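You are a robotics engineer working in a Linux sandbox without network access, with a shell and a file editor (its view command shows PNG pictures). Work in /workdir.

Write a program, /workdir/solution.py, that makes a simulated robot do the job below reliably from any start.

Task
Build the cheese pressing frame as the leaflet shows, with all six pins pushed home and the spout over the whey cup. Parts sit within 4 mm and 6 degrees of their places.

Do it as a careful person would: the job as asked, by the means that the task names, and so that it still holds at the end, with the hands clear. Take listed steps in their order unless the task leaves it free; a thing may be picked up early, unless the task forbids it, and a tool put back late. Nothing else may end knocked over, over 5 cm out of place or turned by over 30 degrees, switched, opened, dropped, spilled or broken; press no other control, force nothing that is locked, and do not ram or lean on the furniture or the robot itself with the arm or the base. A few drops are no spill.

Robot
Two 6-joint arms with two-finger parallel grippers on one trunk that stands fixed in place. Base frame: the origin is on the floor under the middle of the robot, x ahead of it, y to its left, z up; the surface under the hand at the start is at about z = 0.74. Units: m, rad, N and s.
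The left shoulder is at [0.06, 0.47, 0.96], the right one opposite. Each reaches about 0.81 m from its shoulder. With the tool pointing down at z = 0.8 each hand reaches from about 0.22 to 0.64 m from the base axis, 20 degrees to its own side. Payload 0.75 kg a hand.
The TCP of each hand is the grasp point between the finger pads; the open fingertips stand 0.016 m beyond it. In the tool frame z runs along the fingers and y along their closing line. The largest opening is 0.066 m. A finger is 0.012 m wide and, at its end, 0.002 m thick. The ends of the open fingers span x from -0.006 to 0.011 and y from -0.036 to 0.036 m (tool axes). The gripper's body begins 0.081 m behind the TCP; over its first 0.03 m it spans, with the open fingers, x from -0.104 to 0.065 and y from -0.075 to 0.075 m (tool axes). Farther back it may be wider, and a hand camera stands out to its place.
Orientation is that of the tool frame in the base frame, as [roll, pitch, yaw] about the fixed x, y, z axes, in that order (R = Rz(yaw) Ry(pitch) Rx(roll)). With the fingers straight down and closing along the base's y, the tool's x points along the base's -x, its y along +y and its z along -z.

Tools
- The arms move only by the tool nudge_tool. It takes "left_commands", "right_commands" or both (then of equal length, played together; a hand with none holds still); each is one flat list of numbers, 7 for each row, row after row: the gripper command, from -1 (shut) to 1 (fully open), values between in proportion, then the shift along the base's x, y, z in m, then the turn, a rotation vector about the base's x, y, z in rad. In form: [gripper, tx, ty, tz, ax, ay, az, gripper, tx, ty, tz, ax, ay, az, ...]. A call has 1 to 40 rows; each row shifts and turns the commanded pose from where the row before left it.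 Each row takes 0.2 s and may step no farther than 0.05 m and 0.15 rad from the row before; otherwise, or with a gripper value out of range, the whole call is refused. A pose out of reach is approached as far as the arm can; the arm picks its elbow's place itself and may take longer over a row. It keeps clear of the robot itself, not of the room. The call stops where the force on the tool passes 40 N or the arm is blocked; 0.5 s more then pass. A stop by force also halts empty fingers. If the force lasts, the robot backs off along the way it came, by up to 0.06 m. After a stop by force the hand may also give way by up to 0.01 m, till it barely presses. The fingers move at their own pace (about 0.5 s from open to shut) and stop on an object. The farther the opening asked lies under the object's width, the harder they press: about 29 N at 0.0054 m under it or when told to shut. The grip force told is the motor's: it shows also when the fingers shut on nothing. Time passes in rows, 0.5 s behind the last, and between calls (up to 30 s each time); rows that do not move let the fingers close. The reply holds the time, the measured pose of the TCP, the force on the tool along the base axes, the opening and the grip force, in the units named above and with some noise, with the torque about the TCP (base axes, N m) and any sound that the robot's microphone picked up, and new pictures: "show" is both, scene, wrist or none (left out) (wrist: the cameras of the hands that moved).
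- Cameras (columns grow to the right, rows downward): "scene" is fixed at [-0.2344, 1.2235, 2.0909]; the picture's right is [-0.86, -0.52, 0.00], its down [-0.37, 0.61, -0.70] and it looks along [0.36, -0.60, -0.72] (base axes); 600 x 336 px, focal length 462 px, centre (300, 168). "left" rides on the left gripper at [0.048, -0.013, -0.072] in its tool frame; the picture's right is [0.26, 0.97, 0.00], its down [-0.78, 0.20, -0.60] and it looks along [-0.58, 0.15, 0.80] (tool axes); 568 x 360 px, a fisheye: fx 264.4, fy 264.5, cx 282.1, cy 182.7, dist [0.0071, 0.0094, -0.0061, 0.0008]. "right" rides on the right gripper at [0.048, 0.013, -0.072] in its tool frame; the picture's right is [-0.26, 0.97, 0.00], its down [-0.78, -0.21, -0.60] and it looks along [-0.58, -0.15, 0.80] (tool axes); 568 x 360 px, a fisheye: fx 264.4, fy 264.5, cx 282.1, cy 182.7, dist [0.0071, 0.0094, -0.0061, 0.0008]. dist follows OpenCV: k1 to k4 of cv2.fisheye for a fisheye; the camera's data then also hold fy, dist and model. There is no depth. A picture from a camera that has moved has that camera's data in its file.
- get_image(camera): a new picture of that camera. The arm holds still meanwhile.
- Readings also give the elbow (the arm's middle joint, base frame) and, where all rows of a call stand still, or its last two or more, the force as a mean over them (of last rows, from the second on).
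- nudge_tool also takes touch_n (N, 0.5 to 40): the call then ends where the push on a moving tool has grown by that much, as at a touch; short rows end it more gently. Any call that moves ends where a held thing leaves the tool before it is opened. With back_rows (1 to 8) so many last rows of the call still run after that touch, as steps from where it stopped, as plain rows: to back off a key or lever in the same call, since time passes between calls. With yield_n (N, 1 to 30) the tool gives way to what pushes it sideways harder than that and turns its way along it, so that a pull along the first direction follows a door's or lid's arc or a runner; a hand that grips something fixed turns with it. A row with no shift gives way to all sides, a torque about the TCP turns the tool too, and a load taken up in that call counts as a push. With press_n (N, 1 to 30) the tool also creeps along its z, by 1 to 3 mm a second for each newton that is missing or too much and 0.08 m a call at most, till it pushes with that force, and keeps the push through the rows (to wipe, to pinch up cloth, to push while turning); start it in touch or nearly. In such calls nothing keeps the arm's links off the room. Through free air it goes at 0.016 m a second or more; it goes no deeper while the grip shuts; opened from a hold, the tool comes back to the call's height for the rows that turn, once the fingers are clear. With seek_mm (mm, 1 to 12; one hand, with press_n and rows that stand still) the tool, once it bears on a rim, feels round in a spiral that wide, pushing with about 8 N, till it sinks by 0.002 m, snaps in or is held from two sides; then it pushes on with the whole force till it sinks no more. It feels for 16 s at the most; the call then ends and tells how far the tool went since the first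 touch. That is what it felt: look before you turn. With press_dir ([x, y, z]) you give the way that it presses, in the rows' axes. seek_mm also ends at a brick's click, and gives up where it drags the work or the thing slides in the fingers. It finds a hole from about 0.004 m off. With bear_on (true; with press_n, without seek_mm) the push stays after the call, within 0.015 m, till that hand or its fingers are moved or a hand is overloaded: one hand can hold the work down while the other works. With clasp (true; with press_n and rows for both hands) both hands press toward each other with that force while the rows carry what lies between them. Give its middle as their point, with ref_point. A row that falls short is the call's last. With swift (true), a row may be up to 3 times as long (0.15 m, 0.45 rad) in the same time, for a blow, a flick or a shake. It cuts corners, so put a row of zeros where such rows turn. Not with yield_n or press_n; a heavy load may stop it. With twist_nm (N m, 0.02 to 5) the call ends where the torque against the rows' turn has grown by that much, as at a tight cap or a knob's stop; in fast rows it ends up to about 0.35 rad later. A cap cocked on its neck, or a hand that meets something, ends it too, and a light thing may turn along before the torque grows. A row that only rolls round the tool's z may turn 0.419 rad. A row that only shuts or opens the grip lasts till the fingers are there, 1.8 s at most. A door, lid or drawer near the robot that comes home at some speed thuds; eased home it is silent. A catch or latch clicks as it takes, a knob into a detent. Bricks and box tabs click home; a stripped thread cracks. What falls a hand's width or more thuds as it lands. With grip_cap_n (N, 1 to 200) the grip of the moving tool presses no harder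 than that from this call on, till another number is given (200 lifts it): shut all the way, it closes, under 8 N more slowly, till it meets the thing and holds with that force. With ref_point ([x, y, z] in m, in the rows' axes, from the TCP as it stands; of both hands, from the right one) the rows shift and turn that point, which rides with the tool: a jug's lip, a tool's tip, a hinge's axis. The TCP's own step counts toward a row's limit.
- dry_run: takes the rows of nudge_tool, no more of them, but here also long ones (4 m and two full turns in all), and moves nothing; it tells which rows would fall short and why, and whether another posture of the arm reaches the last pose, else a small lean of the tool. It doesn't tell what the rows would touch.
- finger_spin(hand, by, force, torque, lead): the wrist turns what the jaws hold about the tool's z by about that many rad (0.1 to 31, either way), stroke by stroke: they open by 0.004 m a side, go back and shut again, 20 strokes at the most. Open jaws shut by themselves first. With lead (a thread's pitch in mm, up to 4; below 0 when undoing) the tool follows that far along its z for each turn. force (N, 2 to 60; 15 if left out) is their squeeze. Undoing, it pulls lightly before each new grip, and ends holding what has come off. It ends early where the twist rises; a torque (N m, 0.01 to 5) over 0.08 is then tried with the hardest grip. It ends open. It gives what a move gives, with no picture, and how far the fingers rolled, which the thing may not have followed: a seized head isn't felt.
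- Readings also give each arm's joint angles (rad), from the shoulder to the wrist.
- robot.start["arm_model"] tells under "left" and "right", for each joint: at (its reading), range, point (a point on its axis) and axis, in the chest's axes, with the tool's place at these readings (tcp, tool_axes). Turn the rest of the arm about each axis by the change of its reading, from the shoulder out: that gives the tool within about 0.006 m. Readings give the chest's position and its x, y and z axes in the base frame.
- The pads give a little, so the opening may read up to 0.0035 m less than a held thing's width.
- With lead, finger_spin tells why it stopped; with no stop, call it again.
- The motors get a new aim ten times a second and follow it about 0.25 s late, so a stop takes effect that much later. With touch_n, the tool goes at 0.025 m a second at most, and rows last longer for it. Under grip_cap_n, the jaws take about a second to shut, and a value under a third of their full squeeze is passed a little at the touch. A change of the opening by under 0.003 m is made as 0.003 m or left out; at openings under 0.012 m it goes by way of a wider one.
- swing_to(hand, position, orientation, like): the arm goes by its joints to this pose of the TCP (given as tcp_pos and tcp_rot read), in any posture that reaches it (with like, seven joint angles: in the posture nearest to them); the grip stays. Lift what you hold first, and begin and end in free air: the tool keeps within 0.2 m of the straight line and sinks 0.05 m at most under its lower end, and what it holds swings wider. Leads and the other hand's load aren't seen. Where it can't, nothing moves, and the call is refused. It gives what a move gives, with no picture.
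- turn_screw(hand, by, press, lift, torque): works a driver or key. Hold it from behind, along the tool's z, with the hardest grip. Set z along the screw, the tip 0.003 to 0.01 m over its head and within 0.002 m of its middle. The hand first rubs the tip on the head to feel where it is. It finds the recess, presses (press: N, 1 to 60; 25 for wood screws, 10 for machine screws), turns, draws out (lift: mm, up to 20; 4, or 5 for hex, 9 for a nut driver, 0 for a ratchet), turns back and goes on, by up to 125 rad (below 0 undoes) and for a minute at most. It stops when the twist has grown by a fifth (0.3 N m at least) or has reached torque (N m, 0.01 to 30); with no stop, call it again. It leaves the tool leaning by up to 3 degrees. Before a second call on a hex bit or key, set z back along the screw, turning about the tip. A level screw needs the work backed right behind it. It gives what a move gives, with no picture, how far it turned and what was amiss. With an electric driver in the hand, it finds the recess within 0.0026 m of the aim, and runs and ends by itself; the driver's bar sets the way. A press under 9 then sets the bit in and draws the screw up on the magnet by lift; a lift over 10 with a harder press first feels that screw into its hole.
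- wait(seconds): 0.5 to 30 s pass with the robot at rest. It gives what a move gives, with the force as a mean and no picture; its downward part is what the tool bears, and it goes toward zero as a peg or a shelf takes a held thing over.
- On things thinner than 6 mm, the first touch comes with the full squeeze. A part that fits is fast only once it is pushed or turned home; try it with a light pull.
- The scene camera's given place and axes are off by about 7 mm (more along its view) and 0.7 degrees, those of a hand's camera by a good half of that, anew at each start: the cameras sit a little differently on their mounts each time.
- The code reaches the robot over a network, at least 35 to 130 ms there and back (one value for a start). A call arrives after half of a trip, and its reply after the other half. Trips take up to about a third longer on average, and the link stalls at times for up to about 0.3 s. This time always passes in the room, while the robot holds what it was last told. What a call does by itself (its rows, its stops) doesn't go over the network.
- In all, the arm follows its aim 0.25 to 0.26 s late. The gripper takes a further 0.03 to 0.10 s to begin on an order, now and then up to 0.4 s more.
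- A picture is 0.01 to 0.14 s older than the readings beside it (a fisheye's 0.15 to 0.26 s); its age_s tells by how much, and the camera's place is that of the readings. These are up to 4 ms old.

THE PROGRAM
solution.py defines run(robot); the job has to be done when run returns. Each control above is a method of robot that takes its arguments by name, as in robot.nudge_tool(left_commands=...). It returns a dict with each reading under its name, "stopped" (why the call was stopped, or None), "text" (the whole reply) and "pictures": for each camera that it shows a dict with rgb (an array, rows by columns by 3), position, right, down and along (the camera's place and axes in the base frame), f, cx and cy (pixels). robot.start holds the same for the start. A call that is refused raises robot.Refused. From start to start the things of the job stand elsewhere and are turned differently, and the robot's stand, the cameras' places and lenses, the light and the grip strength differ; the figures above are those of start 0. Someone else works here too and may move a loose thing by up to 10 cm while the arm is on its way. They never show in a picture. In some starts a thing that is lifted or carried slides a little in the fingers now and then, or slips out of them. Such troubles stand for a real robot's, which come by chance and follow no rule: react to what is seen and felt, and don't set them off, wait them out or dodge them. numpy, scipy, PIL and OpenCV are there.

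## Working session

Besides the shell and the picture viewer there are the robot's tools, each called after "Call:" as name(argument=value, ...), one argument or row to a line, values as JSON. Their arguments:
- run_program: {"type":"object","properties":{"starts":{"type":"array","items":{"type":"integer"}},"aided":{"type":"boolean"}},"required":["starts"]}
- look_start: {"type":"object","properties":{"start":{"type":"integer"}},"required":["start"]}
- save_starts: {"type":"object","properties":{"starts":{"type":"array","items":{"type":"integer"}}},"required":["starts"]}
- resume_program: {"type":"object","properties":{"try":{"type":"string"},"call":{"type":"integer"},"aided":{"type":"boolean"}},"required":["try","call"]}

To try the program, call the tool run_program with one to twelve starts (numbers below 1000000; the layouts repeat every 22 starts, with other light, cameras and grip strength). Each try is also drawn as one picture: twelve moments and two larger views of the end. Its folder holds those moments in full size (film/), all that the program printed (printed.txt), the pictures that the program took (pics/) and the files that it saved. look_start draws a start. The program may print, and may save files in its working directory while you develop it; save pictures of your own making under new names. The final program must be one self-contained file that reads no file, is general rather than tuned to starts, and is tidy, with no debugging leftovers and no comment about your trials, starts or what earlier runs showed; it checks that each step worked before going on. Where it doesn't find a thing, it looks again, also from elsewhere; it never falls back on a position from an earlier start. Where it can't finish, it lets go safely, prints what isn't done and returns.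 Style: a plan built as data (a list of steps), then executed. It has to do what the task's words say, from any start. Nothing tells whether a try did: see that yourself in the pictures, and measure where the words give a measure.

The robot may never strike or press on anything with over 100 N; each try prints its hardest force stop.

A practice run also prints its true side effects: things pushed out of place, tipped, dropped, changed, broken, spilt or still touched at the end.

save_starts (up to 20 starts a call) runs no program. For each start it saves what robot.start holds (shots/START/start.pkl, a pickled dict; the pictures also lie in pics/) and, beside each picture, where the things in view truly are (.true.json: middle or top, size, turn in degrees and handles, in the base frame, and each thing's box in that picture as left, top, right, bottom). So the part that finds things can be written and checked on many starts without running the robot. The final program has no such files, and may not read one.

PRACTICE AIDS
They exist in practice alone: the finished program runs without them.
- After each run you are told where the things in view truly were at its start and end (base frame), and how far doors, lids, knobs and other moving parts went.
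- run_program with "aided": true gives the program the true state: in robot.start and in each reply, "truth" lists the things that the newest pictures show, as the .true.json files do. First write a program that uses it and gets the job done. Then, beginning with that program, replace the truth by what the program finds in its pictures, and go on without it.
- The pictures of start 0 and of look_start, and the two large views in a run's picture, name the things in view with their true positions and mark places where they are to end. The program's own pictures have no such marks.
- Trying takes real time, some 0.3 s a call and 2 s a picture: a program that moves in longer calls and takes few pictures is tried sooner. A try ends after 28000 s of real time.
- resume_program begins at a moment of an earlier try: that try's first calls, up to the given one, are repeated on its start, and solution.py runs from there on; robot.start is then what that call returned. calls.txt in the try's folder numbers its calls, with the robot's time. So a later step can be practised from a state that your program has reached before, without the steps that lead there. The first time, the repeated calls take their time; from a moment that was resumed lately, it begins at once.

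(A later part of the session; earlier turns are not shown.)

```bash
cd /workdir && cat src/g_belief.py src/i_grips.py
```

```text
# ---------------------------------------------------------------- what is known

@dataclass(eq=False)
class Thing:
    """A part. Its pose is in the base frame, or in the tool's frame while a hand holds it."""
    kind: str
    pose: np.ndarray
    slot: slice
    holder: str = None
    grip: object = None
    fitted: bool = False
    lost: bool = False
    sightings: int = 0

    @property
    def shape(self):
        return SHAPES[self.kind]


class Limb:
    """An arm's readings and the estimated errors that lie between them and the true poses."""

    OFFSETS = np.diag(np.array([0.02, 0.012, 0.015, 0.035, 0.035, 0.06]) ** 2)
    DRIFT = spread(1.3 * MM, 0.3 * DEG)
    MOUNT = spread(3.5 * MM, 0.35 * DEG)

    def __init__(self, side, start, claim):
        self.side, self.chain = side, Chain(side, np.array(start["chest position"]))
        self.offsets, self.drift = np.zeros(6), np.zeros(6)
        self.slots = claim(self.OFFSETS), claim(self.DRIFT), claim(self.MOUNT)
        self.joints, self.gap = self.read(start)
        self.nominal = inverse(self.chain.pose(self.joints)) @ View(start["pictures"][side]).pose
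        self.mount, self.pictures = self.nominal.copy(), 1
        self.table_tone = np.array([-0.31, 0.03, 5.1])
        self.anchors = 0        # the pictures that have tied this arm's camera to the base plate

    def read(self, reply):
        """The joint angles that agree best with the readings of the joints and of the tool's pose, and the jaws' opening."""
        roll, pitch, yaw = reply[self.side + "_tcp_rot"]
        pose = frame(reply[self.side + "_tcp_pos"], rz(yaw) @ ry(pitch) @ rx(roll))
        joints = np.delete(reply[self.side + "_joint angles"], 2)
        weights = 0.55e-3 / np.repeat([0.25 * MM, 1e-3], 3)
        jacobian, miss = self.chain.jacobian(joints) * weights[:, None], step_to(self.chain.pose(joints), pose) * weights
        return joints + np.linalg.solve(jacobian.T @ jacobian + np.eye(6), jacobian.T @ miss), reply[self.side + "_finger_gap"]

    def joints_at(self, camera):
        """The joint angles at which the camera's pose reads like this. Its place on the tool is averaged over the readings."""
        self.pictures += 1
        step = step_to(self.nominal, inverse(self.chain.pose(self.joints)) @ camera)
        if np.linalg.norm(step[:3]) < 2 * MM:
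            self.nominal = nudged(self.nominal, step / self.pictures)
        return self.chain.near(camera @ inverse(self.nominal), self.joints)

    def tool(self):
        """Where the tool truly is."""
        return nudged(self.chain.pose(self.joints + self.offsets), self.drift)


class Table:
    """A map of where the bare table top has been seen, and the fixtures that follow from it."""

    CELL = 5 * MM

    def __init__(self):
        self.xs, self.ys = np.arange(0.08, 1.1, self.CELL), np.arange(-0.9, 0.9, self.CELL)
        self.grid = np.stack(np.meshgrid(self.xs, self.ys, [TABLE], indexing="ij"), -1)[:, :, 0]
        self.seen, self.bare = (np.zeros(self.grid.shape[:2], bool) for _ in range(2))
        self.fixtures, self.beyond = [Body(SHAPES["leaflet"], frame([0.58, 0, TABLE]))], []

    def place_fixtures(self, base):
        """The leaflet's stand is the gap in the table top behind the base."""
        evidence = np.where(self.bare, 1, -0.6 * self.seen).astype(np.float32)
        stand = np.ones((26, 92), np.float32)
        stand[4:, 4:-4] = -1
        scores = cv2.filter2D(evidence, -1, stand, anchor=(46, 4), borderType=cv2.BORDER_CONSTANT)
        offset = self.grid - base
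        scores[(np.abs(offset[..., 0] - 0.24) > 0.1) | (np.abs(offset[..., 1]) > 0.22)] = -np.inf
        corner = self.grid[np.unravel_index(np.argmax(scores), scores.shape)]
        self.fixtures = [Body(SHAPES["leaflet"], frame(corner))]

    def top(self):
        """The cells of the table top: the hull of the largest bare patch."""
        solid = cv2.morphologyEx(self.bare.astype(np.uint8), cv2.MORPH_OPEN, np.ones((7, 7), np.uint8))
        patch = max(cv2.findContours(solid, cv2.RETR_EXTERNAL, cv2.CHAIN_APPROX_SIMPLE)[0], key=cv2.contourArea)
        return cv2.fillConvexPoly(np.zeros_like(solid), cv2.convexHull(patch), 1)

    def mark_edge(self):
        """Beyond the right end of the table stands a neighbour's work."""
        ends = [self.ys[row.argmax()] for row in self.top()[(self.xs > 0.45) & (self.xs < 0.75)] if row.any()]
        self.beyond = [Body(SHAPES["neighbour"], frame([0.53, np.median(ends) - 0.02, TABLE]))]

    def cells(self, points):
        index = np.rint((points[..., :2] - self.grid[0, 0, :2]) / self.CELL).astype(int)
        return np.clip(index[..., 0], 0, len(self.xs) - 1), np.clip(index[..., 1], 0, len(self.ys) - 1)


class Belief:
    """An extended Kalman filter over the errors of both arms and the poses of all things."""

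    FLOOR = spread(0.15 * MM, 0.15 * DEG)

    def __init__(self, start):
        self.cov = np.zeros((0, 0))
        self.limbs = {side: Limb(side, start, self._claim) for side in SIDES}
        self.things, self.hints, self.table = [], [], Table()
        self.rng = np.random.default_rng(0)

    def _claim(self, cov):
        size = len(self.cov)
        self.cov = np.pad(self.cov, (0, 6))
        self.cov[size:, size:] = cov
        return slice(size, size + 6)

    def add(self, kind, pose, cov):
        """Enters a thing that has been found. It takes the place of the nearest lost one of its kind."""
        lost = [thing for thing in self.things if thing.kind == kind and thing.lost]
        if not lost:
            self.things.append(Thing(kind, pose, self._claim(cov)))
            return self.things[-1]
        thing = min(lost, key=lambda thing: np.linalg.norm(thing.pose[:3, 3] - pose[:3, 3]))
        thing.lost = False
        self.restate(thing, pose, np.zeros((6, len(self.cov))), cov)
        return thing

    def of_kind(self, kind):
        return [thing for thing in self.things if thing.kind == kind and not thing.lost]

    def missing(self, kind):
        return KINDS[kind].count - len(self.of_kind(kind))

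    def occupied(self, kind, pose, others=()):
        """Whether a thing at this pose would lie deep in a known one."""
        core = carry(pose, KINDS[kind].core)
        bodies = [Body(thing.shape, self.pose(thing)) for thing in self.things
                  if not thing.lost and not (thing.kind in FIXED and kind in ("pin", "peg"))]
        for body in bodies + self.table.fixtures + list(others):
            distances = body.shape.distance(carry(inverse(body.pose), core))
            if (distances < 0).mean() > 0.25 or distances.min() < -6 * MM:
                return True
        return False

    def pose(self, thing):
        return self.limbs[thing.holder].tool() @ thing.pose if thing.holder else thing.pose

    def camera(self, side):
        return self.limbs[side].tool() @ self.limbs[side].mount

    def hand_bodies(self, side):
        limb = self.limbs[side]
        return [Body(finger_shape(limb.gap), limb.tool()), Body(PALM, limb.tool())]

    # Slopes tell how a pose (as a step in the base frame) depends on the whole state.

    def tool_slopes(self, side, point=None):
        limb = self.limbs[side]
        slopes = np.zeros((6, len(self.cov)))
        slopes[:, limb.slots[0]], slopes[:, limb.slots[1]] = limb.chain.jacobian(limb.joints + limb.offsets), np.eye(6)
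        return slopes if point is None else leverage(limb.tool()[:3, 3], point) @ slopes

    def camera_slopes(self, side, point):
        limb, slopes = self.limbs[side], self.tool_slopes(side, point)
        slopes[:, limb.slots[2]] = leverage(self.camera(side)[:3, 3], point) @ both(limb.tool()[:3, :3])
        return slopes

    def slopes(self, thing, point=None):
        origin = self.pose(thing)[:3, 3]
        slopes = self.tool_slopes(thing.holder, origin) if thing.holder else np.zeros((6, len(self.cov)))
        slopes[:, thing.slot] = both(self.limbs[thing.holder].tool()[:3, :3]) if thing.holder else np.eye(6)
        return slopes if point is None else leverage(origin, point) @ slopes

    def doubt(self, slopes):
        return slopes @ self.cov @ slopes.T + spread(0.02 * MM, 0.02 * DEG)

    def absorb(self, slopes, information, pull, floor=FLOOR):
        """Takes in a measurement of the step that the slopes describe, trusting it no better than the floor."""
        damping = np.linalg.inv(np.eye(6) + information @ floor)
        information, pull = damping @ information, damping @ pull
        link = self.cov @ slopes.T
        gain = link @ np.linalg.inv(np.eye(6) + information @ slopes @ link)
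        change = gain @ pull
        self.cov = self.cov - gain @ information @ link.T
        self.cov = (self.cov + self.cov.T) / 2
        for limb in self.limbs.values():
            limb.offsets = limb.offsets + change[limb.slots[0]]
            limb.drift = limb.drift + change[limb.slots[1]]
            limb.mount = nudged(limb.mount, change[limb.slots[2]])
        for thing in self.things:
            thing.pose = nudged(thing.pose, change[thing.slot])

    def restate(self, thing, pose, slopes, cov):
        """Gives a thing a new pose that hangs on the state by the slopes, with some doubt of its own."""
        rows = slopes @ self.cov
        self.cov[thing.slot, :], self.cov[:, thing.slot] = rows, rows.T
        self.cov[thing.slot, thing.slot] = rows @ slopes.T + cov
        thing.pose = pose

    def loosen(self, thing, cov):
        """Adds doubt, given in the base frame, to a thing's pose."""
        axes = both(self.limbs[thing.holder].tool()[:3, :3]) if thing.holder else np.eye(6)
        self.cov[thing.slot, thing.slot] += axes.T @ cov @ axes

    def attach(self, thing, side, grip):
        """The jaws have shut on a thing: they centre it and line it up with their pads."""
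        tool = self.limbs[side].tool()
        slopes = both(tool[:3, :3].T) @ (self.slopes(thing) - self.tool_slopes(side, thing.pose[:3, 3]))
        pose, nominal = inverse(tool) @ thing.pose, inverse(grip.tool)
        back = leverage(grip.pad, pose[:3, 3])
        shaken = spread(np.array([0.5, 3, 0.5]) * MM, np.array([12 if grip.makeshift else 4, 1.2, 4]) * DEG)
        self.restate(thing, pose, slopes, back @ shaken @ back.T)
        thing.holder, thing.grip, thing.fitted = side, grip, False
        slopes = np.zeros((6, len(self.cov)))
        slopes[:, thing.slot] = np.linalg.inv(back)
        firm = (0 if grip.makeshift else 1) / ((4 if thing.kind == "dish" else 1.2) * DEG) ** 2
        information = np.diag([0, 1 / (0.5 * MM) ** 2, 0, firm, 0, firm])
        self.absorb(slopes, information, information @ slopes[:, thing.slot] @ step_to(pose, nominal))

    def detach(self, thing, cov):
        pose, slopes = self.pose(thing), self.slopes(thing)
        thing.holder = None
        self.restate(thing, pose, slopes, cov)

    def tie(self, thing, mate, pose, cov):
        """Takes a thing to be at a pose that hangs on a mate, give or take the covariance."""
        self.restate(thing, pose, self.slopes(mate, pose[:3, 3]), cov)

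    def lay_pins(self):
        """A pin's roll does not show, so it is taken to lie level; and no pin lies in the table."""
        for pin in self.of_kind("pin"):
            if not (pin.holder or pin.fitted) and abs(pin.pose[2, 0]) < 0.9:
                beside = unit(np.cross(EZ, pin.pose[:3, 0]))
                pin.pose = frame(pin.pose[:3, 3], np.column_stack([pin.pose[:3, 0], beside, np.cross(pin.pose[:3, 0], beside)]))
                points = carry(pin.pose, pin.shape.skeleton)
                lowest = points[np.argmin(points[:, 2])]
                if lowest[2] < TABLE - 0.3 * MM:
                    information = np.diag([0, 0, 1 / (0.5 * MM) ** 2, 0, 0, 0])
                    self.absorb(self.slopes(pin, lowest), information, information[2] * (TABLE - lowest[2]))

    def held(self, side):
        return next((thing for thing in self.things if thing.holder == side), None)

    def move(self, side, joints, jolt=0.0):
        """New joint readings: the farther the arm has gone, the more of its drift is new."""
        limb = self.limbs[side]
        keep = np.exp(-np.linalg.norm(joints - limb.joints) / 0.5 - jolt)
        limb.joints, limb.drift, slot = joints, limb.drift * keep, limb.slots[1]
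        self.cov[slot, :] *= keep
        self.cov[:, slot] *= keep
        self.cov[slot, slot] += (1 - keep ** 2) * limb.DRIFT

    def read(self, reply):
        for side, limb in self.limbs.items():
            joints, limb.gap = limb.read(reply)
            self.move(side, joints)


# ---------------------------------------------------------------- grips

@dataclass(eq=False)
class Grip:
    """A way to hold a part. A makeshift one is only good for setting the part down elsewhere."""
    tool: np.ndarray        # the tool's pose in the part's frame
    pad: np.ndarray         # where the pads touch, in the tool's frame
    width: float
    cost: float
    makeshift: bool = False


def grips_at(point, closing, down, width, below, tilts, cost=0.0, skew=0, makeshift=False):
    """Grips on a point (mm) with the fingertips reaching so far below it, for tilts about the closing line.

    The tilts are given with their costs; a positive one leans the fingers toward closing x down.
    Each comes twice: with the camera on the leading side and on the trailing side.
    """
    closing, down = np.array(closing, float), np.array(down, float)
    skewing = turn(np.cross(closing, down) * skew * DEG)
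    for (tilt, extra), sign in itertools.product(tilts.items(), (1, -1)):
        z = skewing @ turn(closing * tilt * DEG) @ down
        y = skewing @ closing * sign
        sunk = below - (width / 2 + 8) * abs(np.sin(skew * DEG))
        pad = np.array([3.2, 0, 16 - (sunk - 5 * abs(np.sin(tilt * DEG))) / np.cos(tilt * DEG)]) * MM
        rotation = np.column_stack([np.cross(y, z), y, z])
        yield Grip(frame(np.array(point) * MM - rotation @ pad, rotation), pad, width * MM, cost + extra,
                   makeshift or skew != 0)


def either_way(tilts):
    return {sign * tilt: cost for tilt, cost in tilts.items() for sign in (1, -1)}


LEANS = {0: 0.0, 12: 0.0, 22: 0.05, 30: 0.15, 37: 0.35, 43: 0.7, 50: 1.3}


def stick_grips(heights, width):
    """For the posts and the plunger, which lie on their side and are fitted upright."""
    below, tilts = width / 2 - 2.5, either_way({0: 0.5, 12: 0.3, 22: 0.05, 30: 0.0, 37: 0.2, 43: 0.6})
    for height, cost in heights.items():
        yield from grips_at((0, 0, height), EX, EY, width, below, tilts, cost)
    for skew in (-22, -14, 14, 22):
        yield from grips_at((0, 0, min(heights)), EX, EY, width, below, either_way({0: 0, 20: 0}), abs(skew) / 15, skew)


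def beam_grips(places, width, height):
    below = height / 2 - 2.2
    for y, cost in places.items():
        yield from grips_at((0, y, height / 2), EX, -EZ, width, below, either_way(LEANS), cost)
        for skew in (-24, -16, -9, 9, 16, 24):
            yield from grips_at((0, y, height / 2), EX, -EZ, width, below, either_way({0: 0, 22: 0}), cost + abs(skew) / 10, skew)


def wall_grips(angles, radius, z, below, skews=()):
    for angle in angles * DEG:
        outward = np.array([np.cos(angle), np.sin(angle), 0])
        yield from grips_at(radius * outward + z * EZ, outward, -EZ, 3.7, below, either_way(LEANS))
        for skew in skews:
            yield from grips_at(radius * outward + z * EZ, outward, -EZ, 3.7, below + 3, either_way({43: 0.7, 50: 1.0, 57: 1.4}),
                                abs(skew) / 12, skew)


def round_grips(z, width, below):
    return grips_at((0, 0, z), EX, -EZ, width, below, LEANS)


def pin_grips():
    tilts = either_way({0: 0.5, 12: 0.4, 22: 0.15, 30: 0.0, 37: 0.2})
    yield from grips_at((-13, 0, 0), EY, -EZ, 15.8, 5.8, tilts)
    yield from grips_at((-13, 0, 0), EY, -EZ, 15.8, 3.8, tilts, 0.6)
    for tilt, cost in either_way({0: 0.4, 15: 0.5, 30: 0.8}).items():
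        yield from grips_at((-10.8, 0, 5.8), EX, -EZ, 21.6, 2 + 4 * abs(np.sin(tilt * DEG)), {tilt: cost}, makeshift=True)
        for x in (8, 18):
            yield from grips_at((x, 0, 0), EY, -EZ, 6, 3, {tilt: cost}, x / 20, makeshift=True)


def spins(axis, count):
    return np.array([frame(rotation=rotation) for rotation in turns(axis, np.arange(count) * 2 * np.pi / count)])


# For each part its grips, and the turns that leave it the same.
GRIPS = {kind: (list(grips), symmetries) for kind, (grips, symmetries) in {
    "tall post": (stick_grips({85: 0.0, 102: 0.1}, 25.8), spins(2, 2)),
    "short post": (stick_grips({75: 0.0, 98: 0.2}, 25.8), spins(2, 2)),
    "plunger": (stick_grips({70: 0.3, 84: 0.0, 108: 0.2}, 19.0), spins(2, 2)),
    "guide bar": (beam_grips({0: 0.0, 22: 0.1, -22: 0.1, 45: 0.4, -45: 0.4}, 37.8, 17.6), spins(2, 2)),
    "lever": (beam_grips({-45: 0.1, -26: 0.0, 30: 0.4, 48: 0.6, -75: 0.4, -105: 0.9}, 10.8, 20.6), spins(2, 1)),
    "dish": (wall_grips(np.arange(-150, 151, 15), 48.2, 14.5, 5), spins(2, 1)),
    "mould": (wall_grips(np.zeros(1), 36.2, 52.5, 7.5, (-24, -12, 12, 24)), spins(2, 24)),
    "cup": (round_grips(20, 43.4, 10), spins(2, 24)),
    "follower": (round_grips(20, 31.4, 9.5), spins(2, 24)),
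    "peg": (round_grips(48, 10.4, 12), spins(2, 24)),
    "large weight": (round_grips(8, 54, 5.7), spins(2, 24)),
    "middling weight": (round_grips(8, 44, 5.7), spins(2, 24)),
    "small weight": (round_grips(8, 34, 5.7), spins(2, 24)),
    "pin": (pin_grips(), spins(0, 36)),
}.items()}
MAX_GAP = 66 * MM
```

```bash
cd /workdir && cat src/j_scene.py src/k_planner.py
```

```text
# ---------------------------------------------------------------- collisions and routes

def skin(shape, spacing):
    """Points about the spacing apart on the surface of a shape, its corners among them."""
    low, high = shape.skeleton.min(0), shape.skeleton.max(0)
    points = np.random.default_rng(0).uniform(low - 2 * MM, high + 2 * MM, (20000, 3))
    for _ in range(2):
        depth = shape.distance(points)
        slope = np.column_stack([shape.distance(points + 1e-5 * axis) - depth for axis in np.eye(3)])
        points = points - unit(slope) * depth[:, None]
    points = np.vstack([shape.skeleton, points[np.abs(shape.distance(points)) < 0.3 * MM]])
    chosen, apart = [], np.full(len(points), np.inf)
    while apart.max() > 0.75 * spacing:
        chosen.append(np.argmax(apart))
        apart = np.minimum(apart, np.linalg.norm(points - points[chosen[-1]], axis=1))
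    return points[chosen]


@functools.cache
def part_skin(kind):
    return skin(SHAPES[kind], 12 * MM)


@functools.cache
def hand_skin():
    """Points on the hand with its fingers shut, the way each one moves as they open, and the room each one needs."""
    tips = [(x, sign * y, 16) for x in (-1.6, 3.2, 8.1) for y in (0.01, 2.5) for sign in (1, -1)]
    fine, coarse, palm = skin(finger_shape(0.001), 6 * MM), skin(finger_shape(0.001), 13 * MM), skin(PALM, 22 * MM)
    fingers = np.vstack([fine[fine[:, 2] > -0.012], coarse[coarse[:, 2] <= -0.012]])
    fingers[:, 1] -= 0.5 * MM * np.sign(fingers[:, 1])
    fingers = np.vstack([np.array(tips) * MM, fingers])
    points = np.vstack([fingers, palm])
    opening = np.concatenate([np.sign(fingers[:, 1]) / 2, np.zeros(len(palm))])[:, None] * EY
    return points, opening, np.interp(-points[:, 2], [-0.012, 0.04, 0.08, 0.2], np.array([0.8, 3, 6, 12]) * MM)


def arm_bodies(belief, side):
    """One arm and its hand, as obstacles."""
    limb = belief.limbs[side]
    _, elbow, wrist = limb.chain.links(limb.joints + limb.offsets)
    links = Shape(20)
    links.tube(limb.chain.shoulder / MM, elbow[0] / MM, 60)
    links.tube(elbow[0] / MM, wrist[0] / MM, 48)
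    return [Body(links, np.eye(4))] + belief.hand_bodies(side)


class Scene:
    """The obstacles for one arm, as the belief has them now. Alone, it counts on the other arm making way if that can."""

    FAR = 30 * MM

    def __init__(self, belief, side, without=(), alone=False, ghosts=()):
        self.belief, self.side, self.limb = belief, side, belief.limbs[side]
        self.things = {thing: Body(thing.shape, belief.pose(thing)) for thing in belief.things
                       if not thing.lost and thing.holder != side and thing not in without}
        self.fixtures = [*belief.table.fixtures, *belief.table.beyond, *ghosts, Body(SHAPES["robot"], frame(self.limb.chain.shoulder))]
        self.other = [] if alone and belief.held(other_side(side)) in (None, *without) else arm_bodies(belief, other_side(side))

    def distances(self, points, bodies):
        """For rows of points the distance of each to the nearest body, if that is near."""
        flat = points.reshape(-1, 3)
        best, low, high = np.full(len(flat), 1.0), flat.min(0), flat.max(0)
        for body in bodies:
            centre, radius = carry(body.pose, body.shape.ball[0]), body.shape.ball[1] + 2.5 * self.FAR
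            if (centre + radius < low).any() or (centre - radius > high).any():
                continue
            corners = carry(body.pose, body.shape.skeleton)
            start, end = corners.min(0) - 2.5 * self.FAR, corners.max(0) + 2.5 * self.FAR
            near = np.flatnonzero((flat[:, 2] < end[2]) & (flat[:, 1] > start[1]) & (flat[:, 1] < end[1])
                                  & (flat[:, 0] > start[0]) & (flat[:, 0] < end[0]))
            if len(near):
                best[near] = np.minimum(best[near], body.shape.distance(carry(inverse(body.pose), flat[near])))
        return best.reshape(points.shape[:-1])

    def room(self, joints, gap, load=None):
        """The room to spare, up to FAR, at true joint angles: from the table, and from everything else.

        The load is a kind of part and its pose in the tool's frame.
        """
        tools, elbows, wrists = self.limb.chain.links(joints)
        points, opening, needs = hand_skin()
        hand = points + opening * np.reshape(gap, (-1, 1, 1))
        hand = hand @ tools[:, :3, :3].transpose(0, 2, 1) + tools[:, None, :3, 3]
        fore = wrists[:, None] + np.linspace(0, 1, 8)[:, None] * (elbows - wrists)[:, None]
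        bodies = list(self.things.values())
        points, needs = np.concatenate([hand, fore], 1), np.concatenate([needs, np.full(8, 55 * MM)])
        table = (points[..., 2] - TABLE - needs).min(1)
        rest = (self.distances(points, bodies + self.fixtures) - needs).min(1)
        if self.other:
            rest = np.minimum(rest, (self.distances(points[:, ::-2], self.other) - needs[::-2]).min(1) - 15 * MM)
        if load:
            poses = tools @ load[1]
            points = part_skin(load[0]) @ poses[:, :3, :3].transpose(0, 2, 1) + poses[:, None, :3, 3]
            rest = np.minimum(rest, self.distances(points, bodies + self.fixtures + self.other).min(1))
            table = np.minimum(table, points[..., 2].min(1) - TABLE)
        return np.minimum(table, self.FAR), np.minimum(rest, self.FAR)

    def route(self, goal, gap):
        """Waypoints (true joint angles) of a free way from where the arm is to the goal, or None.

        Edges between drawn nodes are checked as the search comes upon them, and cost the more the tighter they are.
        """
        chain, rng, held = self.limb.chain, self.belief.rng, self.belief.held(self.side)
        load = held and (held.kind, held.pose)
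        ends = np.array([self.limb.joints + self.limb.offsets, goal])
        tools = chain.links(ends)[0]
        end_room = np.minimum(*self.room(ends, gap, load))

        def toll(joints):
            poses, room = chain.links(joints)[0], np.minimum(*self.room(joints, gap, load))
            wanted = np.min([np.linalg.norm(poses[:, :3, 3] - tool[:3, 3], axis=1) / 4 + 0.025 * np.abs(joints - end).max(1)
                             + there - 2 * MM for tool, end, there in zip(tools, ends, end_room)], axis=0).clip(max=22 * MM)
            tipped = (poses @ held.pose)[:, 2, 2] < 0.6 if held and held.kind in ("cup", "dish", "mould") else False
            return np.where((room < np.minimum(wanted, 4 * MM)) | tipped, np.inf, 0.003 * (np.maximum(wanted - room, 0) / MM) ** 2)

        def detour(joints, wide):
            """A node near these joint angles that is clear of everything, if there is one."""
            pose = chain.pose(joints)
            poses = np.repeat(pose[None], 24, 0)
            inward = unit((chain.shoulder - pose[:3, 3]) * (1, 1, 0))
            shifts = rng.uniform(0, wide, (24, 1)) * EZ + rng.uniform(0, wide, (24, 1)) ** 2 / wide * inward + rng.normal(0, wide / 8, (24, 3))
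            poses[:, :3, 3] += shifts
            drawn = chain.solve(poses)
            drawn[:, 3:] = np.where(rng.random((24, 1)) < 0.5, joints[3:], drawn[:, 3:])
            costs = np.linalg.norm(shifts, axis=1) + 0.03 * chain.strain(drawn) + toll(drawn) + 10 * (self.FAR - np.minimum(*self.room(drawn, gap, load)))
            return drawn[np.argsort(costs)[:min(np.isfinite(costs).sum(), 1)]]

        def ways_out(end, tool):
            """Nodes to which the hand gets from an end most freely, and some high above it."""
            shifts = np.vstack([0.05 * EZ, 0.12 * EZ, -0.06 * tool[:3, 2], 0.07 * unit(rng.normal(0.9 * EZ, 1, (24, 3)))])
            drawn = chain.solve(np.array([shifted(tool, shift) for shift in shifts]))
            lines = end + np.array([0.15, 0.3, 0.5, 0.75, 1])[:, None, None] * (drawn - end)
            costs = toll(lines.reshape(-1, 6)).reshape(5, -1).sum(0) + 0.01 * chain.strain(drawn) + 0.02 * (np.arange(len(drawn)) > 2)
            return np.vstack([drawn[np.argsort(costs)[:3]], end + np.outer([0.3, 0.55], [0, -1, 0, 0, 0.5, 0])])

        raised = np.vstack([ways_out(end, tool) for end, tool in zip(ends, tools)])
        nodes, tolls, best = np.vstack([ends, raised[np.isfinite(chain.strain(raised) + toll(raised))]]), {}, None
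        for turn_count in range(240):
            lengths = np.linalg.norm((nodes[:, None] - nodes) * (0.5, 0.5, 0.4, 0.15, 0.2, 0.12), axis=2)
            costs = lengths + 0.03 + 0.02 * turn_count * lengths ** 2
            for (i, j), paid in tolls.items():
                costs[i, j] = costs[j, i] = lengths[i, j] + 0.03 + paid
            previous = dijkstra(costs, indices=1, return_predecessors=True)[1]
            if previous[0] < 0:
                nodes = np.vstack([nodes, detour(nodes[rng.integers(len(nodes), size=2)].mean(0), 0.3)])
                continue
            path = [0]
            while path[-1] != 1:
                path.append(previous[path[-1]])
            edges = [tuple(sorted(edge)) for edge in zip(path, path[1:])]
            unknown = [edge for edge in edges if edge not in tolls]
            if not unknown:
                best = nodes[path]
                if sum(tolls[edge] for edge in edges) < 0.02 + 0.005 * turn_count:
                    break
            i, j = max(unknown, key=lengths.__getitem__) if unknown else max(edges, key=tolls.get)
            line = np.linspace(nodes[i], nodes[j], int(lengths[i, j] / 0.014) + 2)
            paid = toll(line)
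            tolls[i, j] = paid.max()
            if paid.max() > 0.02 and (np.isfinite(paid.max()) or turn_count % 4 == 3):
                nodes = np.vstack([nodes, detour(line[rng.choice(np.flatnonzero(paid == paid.max()))], 0.12 + 0.002 * turn_count)])
        return best


# ---------------------------------------------------------------- choosing arms, grips, spots and viewpoints

@dataclass
class Berth:
    """Where a part is taken or left: its pose there, the way out, how far that runs in its mates, and the mates."""
    pose: np.ndarray
    way: np.ndarray = field(default_factory=EZ.copy)
    depth: float = 0.0
    mates: tuple = ()


@dataclass
class Hold:
    """How an arm serves a berth: the grip, the symmetry that the part is turned by, and the opening of the jaws."""
    cost: float
    side: str
    grip: Grip
    symmetry: np.ndarray
    gap: float


@dataclass
class Move:
    """The next move of a part: the hold that picks it up, and the spot for it if it cannot go straight to its seat."""
    cost: float
    thing: Thing
    pick: Hold
    spot: Berth = None


BACK_OFF = 60 * MM      # the open hand comes and goes this far along its fingers
STAND_OFF = 25 * MM     # a part is brought this near to its mates by a free route
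RELAY_COST = 1.6        # of setting a part down and taking it anew; an easy hold costs nothing
POOR = 4.5
NO_MOVE = Move(np.inf, None, None)
EYE = np.array([48, 0, -72]) * MM   # the camera, in the tool's frame
SPOUT = np.array([-76, 0, 28]) * MM
KNOB_END = np.array([-21.5, 0, -1]) * MM


@functools.cache
def usable_grips(kind):
    """The grips in which the part stays clear of the palm. Those that hide its leading end or its spout from the camera cost more."""
    palm, grips = hand_skin()[0][~hand_skin()[1].any(1)], []
    for grip in GRIPS[kind][0]:
        if SHAPES[kind].distance(carry(grip.tool, palm)).min() > 5 * MM:
            end = carry(inverse(grip.tool), {"pin": (0.04, 0, 0), "dish": SPOUT}.get(kind, (0, 0, 0)))
            hidden = end[0] > EYE[0] and kind not in ("lever", "guide bar") or kind == "dish" and abs(end[1]) < 0.05
            grips.append(replace(grip, cost=grip.cost + 0.5 * hidden))
    return grips


def stations(tools, berth):
    """Tool poses on the way of the open hand to the part, and on the way of the part out of the berth."""
    backs, outs = np.array([0, 0.2, 0.5, 1]) * BACK_OFF, np.linspace(0, berth.depth + STAND_OFF, 4)[1:]
    poses = np.repeat(tools[:, None], len(backs) + len(outs), 1)
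    poses[:, :len(backs), :3, 3] -= backs[:, None] * tools[:, None, :3, 2]
    poses[:, len(backs):, :3, 3] += outs[:, None] * berth.way
    return poses, len(backs)


def strains(limb, tools):
    joints = limb.chain.solve(tools).reshape(tools.shape[:-2] + (6,))
    return limb.chain.strain(joints - limb.offsets), joints


def right_way_up(kind, pose):
    """The symmetries that leave a part, as it lies, with that side up for which its grips are made."""
    ups = (pose @ GRIPS[kind][1])[:, 2, :3] @ (-EY if KINDS[kind].resting[2, 1] else EZ)
    return GRIPS[kind][1][ups > ups.max() - 0.02]


def opening_for(width, spare=8 * MM):
    return np.clip(width + spare, 13 * MM, MAX_GAP)


def holds(scene, kind, berth, grips, taking):
    """The best hold for each of these grips that can serve the berth."""
    if not grips:
        return {}
    symmetries = GRIPS[kind][1] if berth.mates else right_way_up(kind, berth.pose)
    in_part = np.array([grip.tool for grip in grips])
    which, turned = (grid.ravel() for grid in np.indices((len(grips), len(symmetries))))
    poses, opened = stations(berth.pose @ symmetries[turned] @ in_part[which], berth)
    strain, joints = strains(scene.limb, poses)
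    cost = strain.max(1)
    if kind == "pin" and not berth.mates:
        cost += 2 * np.abs((berth.pose @ symmetries[turned])[:, 2, 1])
    keep = np.flatnonzero(cost < 2.5)
    if not len(keep):
        return {}
    which, turned, joints, cost = which[keep], turned[keep], joints[keep], cost[keep]
    widths = np.array([grips[k].width for k in which])

    def crowding(rows, gaps):
        table, rest = (room.reshape(rows.shape[:2]).min(1) for room in scene.room(rows.reshape(-1, 6), np.repeat(gaps, rows.shape[1])))
        return np.where((table > -0.8 * MM) & (rest > -1.2 * MM), 1.2 * np.clip(1 - rest / (8 * MM), 0, 2) ** 2, np.inf)

    cost = cost + crowding(joints[:, opened:], widths) / 2
    best = {}
    for spare, extra in ((20 * MM, 0.0), (11 * MM, 0.3), (6 * MM, 0.9)) if taking else ((8 * MM, 0.0),):
        gaps = opening_for(widths, spare)
        total = cost + crowding(joints[:, :opened], gaps) + extra
        for k in np.flatnonzero(np.isfinite(total)):
            grip = grips[which[k]]
            if grip not in best or total[k] < best[grip].cost:
                best[grip] = Hold(total[k], scene.side, grip, symmetries[turned[k]], gaps[k])
    return best


def free_spots(belief, thing, count):
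    """Random poses in which the part would lie on the bare table clear of all others, and the room round each."""
    table, kind = belief.table, KINDS[thing.kind]
    free = table.top()
    for body in table.fixtures + [Body(other.shape, other.pose) for other in belief.things
                                  if other is not thing and not other.lost and not other.holder]:
        rows, columns = table.cells(carry(body.pose, body.shape.skeleton))
        cv2.fillConvexPoly(free, cv2.convexHull(np.column_stack([columns, rows]).astype(np.int32)), 0)
    room = cv2.distanceTransform(free, cv2.DIST_L2, 5) * table.CELL
    cells = table.grid[(room > 20 * MM) & (table.grid[..., 0] < 0.7)]
    poses = np.tile(np.eye(4), (count, 1, 1))
    poses[:, :3, :3], poses[:, :3, 3] = rz(belief.rng.uniform(-np.pi, np.pi, count)), cells[belief.rng.integers(len(cells), size=count)]
    poses = poses @ kind.resting
    room = room[table.cells(part_skin(kind.name)[:60] @ poses[:, :3, :3].transpose(0, 2, 1) + poses[:, None, :3, 3])].min(1)
    return poses[room > 11 * MM], room[room > 11 * MM]


def reach_costs(belief, kind, poses, others):
    """For each pose on the table a lower bound on the cost of serving it, with the holds at the move's other end."""
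    best = np.full(len(poses), np.inf)
    for side, other in others.items():
        grips = sorted(other, key=lambda grip: grip.cost + other[grip].cost)[:40]
        if grips:
            limb = belief.limbs[side]
            near = np.flatnonzero(np.linalg.norm((poses[:, :3, 3] - limb.chain.shoulder)[:, :2], axis=1) < 0.72)
            in_part = right_way_up(kind, poses[0])[::1 + (kind not in ("pin", "guide bar")), None] @ np.array([grip.tool for grip in grips])
            costs = strains(limb, poses[near, None, None] @ in_part)[0] + [grip.cost + other[grip].cost for grip in grips]
            best[near] = np.minimum(best[near], costs.min((1, 2), initial=np.inf))
    return best


def cost_of(move):
    return move.cost


def leaves_room(side, grip):
    """Whether a hand that holds the lever like this keeps to the right of the plunger."""
    return side == "right" and carry(grip.tool, hand_skin()[0])[:, 1].max() < -5 * MM


def cheapest(first, second):
    """The cost of the best pair of holds with the same arm and grip, and the first of that pair."""
    pairs = [(grip.cost + hold.cost + second[side][grip].cost, hold)
             for side in first for grip, hold in first[side].items() if grip in second.get(side, ())]
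    return min(pairs, key=lambda pair: pair[0], default=(np.inf, None))


class Planner:
    """Works out moves for one part. Things may be thought away, and ghosts (pairs of a side and a body) thought there."""

    def __init__(self, belief, thing, without=(), ghosts=(), berth=None):
        self.belief, self.thing, self.kind, self.berth = belief, thing, thing.kind, berth or Berth(thing.pose)
        self.scenes = {side: Scene(belief, side, (thing, *without), True, [body for whose, body in ghosts if whose == side])
                       for side in SIDES if belief.held(side) in (None, thing)}

    def serve(self, berth, taking, among=None):
        return {side: holds(scene, self.kind, berth, list(among.get(side, ())) if among else usable_grips(self.kind), taking)
                for side, scene in self.scenes.items()}

    def picks(self):
        if self.thing.holder:
            grip = replace(self.thing.grip, tool=inverse(self.thing.pose), cost=0.0)
            return {self.thing.holder: {grip: Hold(0.0, self.thing.holder, grip, np.eye(4), grip.width)}}
        return self.serve(self.berth, True)

    def ease(self):
        """The cost of the easiest pick."""
        return min((grip.cost + hold.cost for picks in self.picks.values() for grip, hold in picks.items()), default=np.inf)

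    def fittings(self, seat):
        """The holds that can bring the part into a seat. There are none while a loose thing lies in its way."""
        scene = next(iter(self.scenes.values()))
        swept = carry(seat.pose, part_skin(self.kind)) + np.linspace(0, seat.depth + STAND_OFF, 8)[:, None, None] * seat.way
        if scene.distances(swept, [body for thing, body in scene.things.items() if thing not in seat.mates]).min() < 1.5 * MM:
            return {}
        grips = {side: usable_grips(self.kind) + list(self.picks.get(side, ())) * bool(self.thing.holder) for side in SIDES}
        return self.serve(seat, False, {side: [grip for grip in grips[side] if not grip.makeshift] for side in SIDES})

    def direct(self, fittings):
        cost, pick = cheapest(self.picks, fittings)
        return Move(cost, self.thing, pick)

    def relay(self, fittings=None, dislike=lambda places: 0):
        """The best move to a spot on the table, from which the part can then be fitted (if fittings are given)."""
        best = NO_MOVE
        for enough in (RELAY_COST + 1.5, POOR, POOR + 1):
            best = self.better_relay(best, fittings, dislike)
            if best.cost < enough:
                break
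        return best

    def better_relay(self, best, fittings, dislike):
        """Draws a new set of spots, and tries the most promising ones."""
        poses, room = free_spots(self.belief, self.thing, 12000)
        within = np.ones(len(poses), bool)
        for served in filter(None, (self.picks, fittings)):
            shoulders = np.reshape([self.belief.limbs[side].chain.shoulder[:2] for side in served if served[side]], (-1, 2))
            within &= (np.linalg.norm(poses[:, None, :2, 3] - shoulders, axis=2) < 0.7).any(1)
        poses, room = poses[within][:900], room[within][:900]
        if not len(poses):
            return best
        plain = RELAY_COST + 0.6 * np.clip(1 - room / (45 * MM), 0, 1) ** 2 + dislike(poses[:, :3, 3])
        bounds = plain + reach_costs(self.belief, self.kind, poses, self.picks)
        if fittings:
            bounds += reach_costs(self.belief, self.kind, poses, fittings)
        for tried, k in enumerate(np.argsort(bounds)[:40]):
            if bounds[k] + 0.03 * tried >= best.cost:
                break
            spot = Berth(poses[k])
            cost, pick = cheapest(self.picks, self.serve(spot, False, self.picks))
            if fittings and np.isfinite(cost):
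                cost += cheapest(self.serve(spot, True, fittings), fittings)[0]
            if cost + plain[k] < best.cost:
                best = Move(cost + plain[k], self.thing, pick, spot)
        return best


def prod(belief, pin, end, seat, run):
    """The arm and tool pose with which the shut fingertips best meet the end of a pin, coming some way along its axis."""
    tilt, swing, flip = (grid.ravel() * DEG for grid in np.meshgrid([15, 22, 30, 38, 46, 55], [-30, -15, 0, 15, 30], [0, 180]))
    tools = np.tile(np.eye(4), (len(tilt), 1, 1))
    tools[:, :3, :3] = rz(swing) @ ry(-tilt) @ DOWN @ rz(flip)
    corners = np.column_stack([np.where(flip, 8.1, -1.6), 0 * flip, 0 * flip + 16]) * MM
    tools[:, :3, 3] = end - np.einsum("nij,nj->ni", tools[:, :3, :3], corners)
    poses = np.array([[tool, shifted(tool, run * seat.way), backed(shifted(tool, 10 * MM * seat.way), 40 * MM)] for tool in tools])
    best = (np.inf, None, None)
    for side in SIDES:
        if not belief.held(side):
            strain, joints = strains(belief.limbs[side], poses)
            room = np.minimum(*Scene(belief, side, (pin,), True).room(joints.reshape(-1, 6), 0.0)).reshape(strain.shape).min(1)
            cost = (strain.max(1) + np.where(room > 0, 1.2 * np.clip(1 - room / (8 * MM), 0, 1) ** 2, np.inf) + np.abs(tilt - 30 * DEG)
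                    + np.abs(swing) + 0.3 * np.linalg.norm(joints[:, 0] - belief.limbs[side].joints, axis=1))
            if cost.min() < best[0]:
                best = cost.min(), side, tools[cost.argmin()]
    return best[1:]


def viewpoints(belief, side, target, distance, lowest=60, tried=()):
    """Joint angles, best first, from which the camera sees a point clear of the fingers, from at least so many degrees up."""
    limb, scene = belief.limbs[side], Scene(belief, side)
    sight = unit(limb.mount[:3, :3] @ [0, -0.36, 1])
    yaw, pitch, roll, far = (grid.ravel() for grid in np.meshgrid(
        np.arange(-180, 180, 15) * DEG, np.arange(-70, 51, 10) * DEG, np.array([-20, 0, 20]) * DEG, [0.85, 1, 1.2]))
    tools = np.tile(np.eye(4), (len(yaw), 1, 1))
    tools[:, :3, :3] = rz(yaw) @ ry(pitch) @ rx(roll) @ DOWN
    rays = tools[:, :3, :3] @ sight
    eyes = target - rays * distance * far[:, None]
    tools[:, :3, 3] = eyes - tools[:, :3, :3] @ limb.mount[:3, 3]
    strain, joints = strains(limb, tools)
    cost = (strain + 0.2 * np.linalg.norm(joints - limb.joints, axis=1) + 1.5 * np.abs(np.log(far)) + 0.5 * np.abs(roll)
            + 4 * np.maximum(lowest * DEG - np.arcsin(-rays[:, 2]), 0))
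    for eye in tried:
        cost += 2 * np.exp(-np.linalg.norm(eyes - eye, axis=1) / (0.35 * distance))
    order = np.argsort(cost)[:200]
    order = order[np.isfinite(cost[order])]
    if not len(order):
        return []
    held = belief.held(side)
    room = np.minimum(*scene.room(joints[order], MAX_GAP, held and (held.kind, held.pose)))
    cost = np.where(room > 15 * MM, cost[order], np.inf)
    for body in list(scene.things.values()) + scene.fixtures + scene.other:
        into = inverse(body.pose)
        if body.shape.distance(carry(into, [target]))[0] > 12 * MM:
            cost += 2 * body.shape.hides(carry(into, target), carry(into, eyes[order]), 4 * MM)
    return [joints[order[k]] for k in np.argsort(cost)[:4] if np.isfinite(cost[k])]
```

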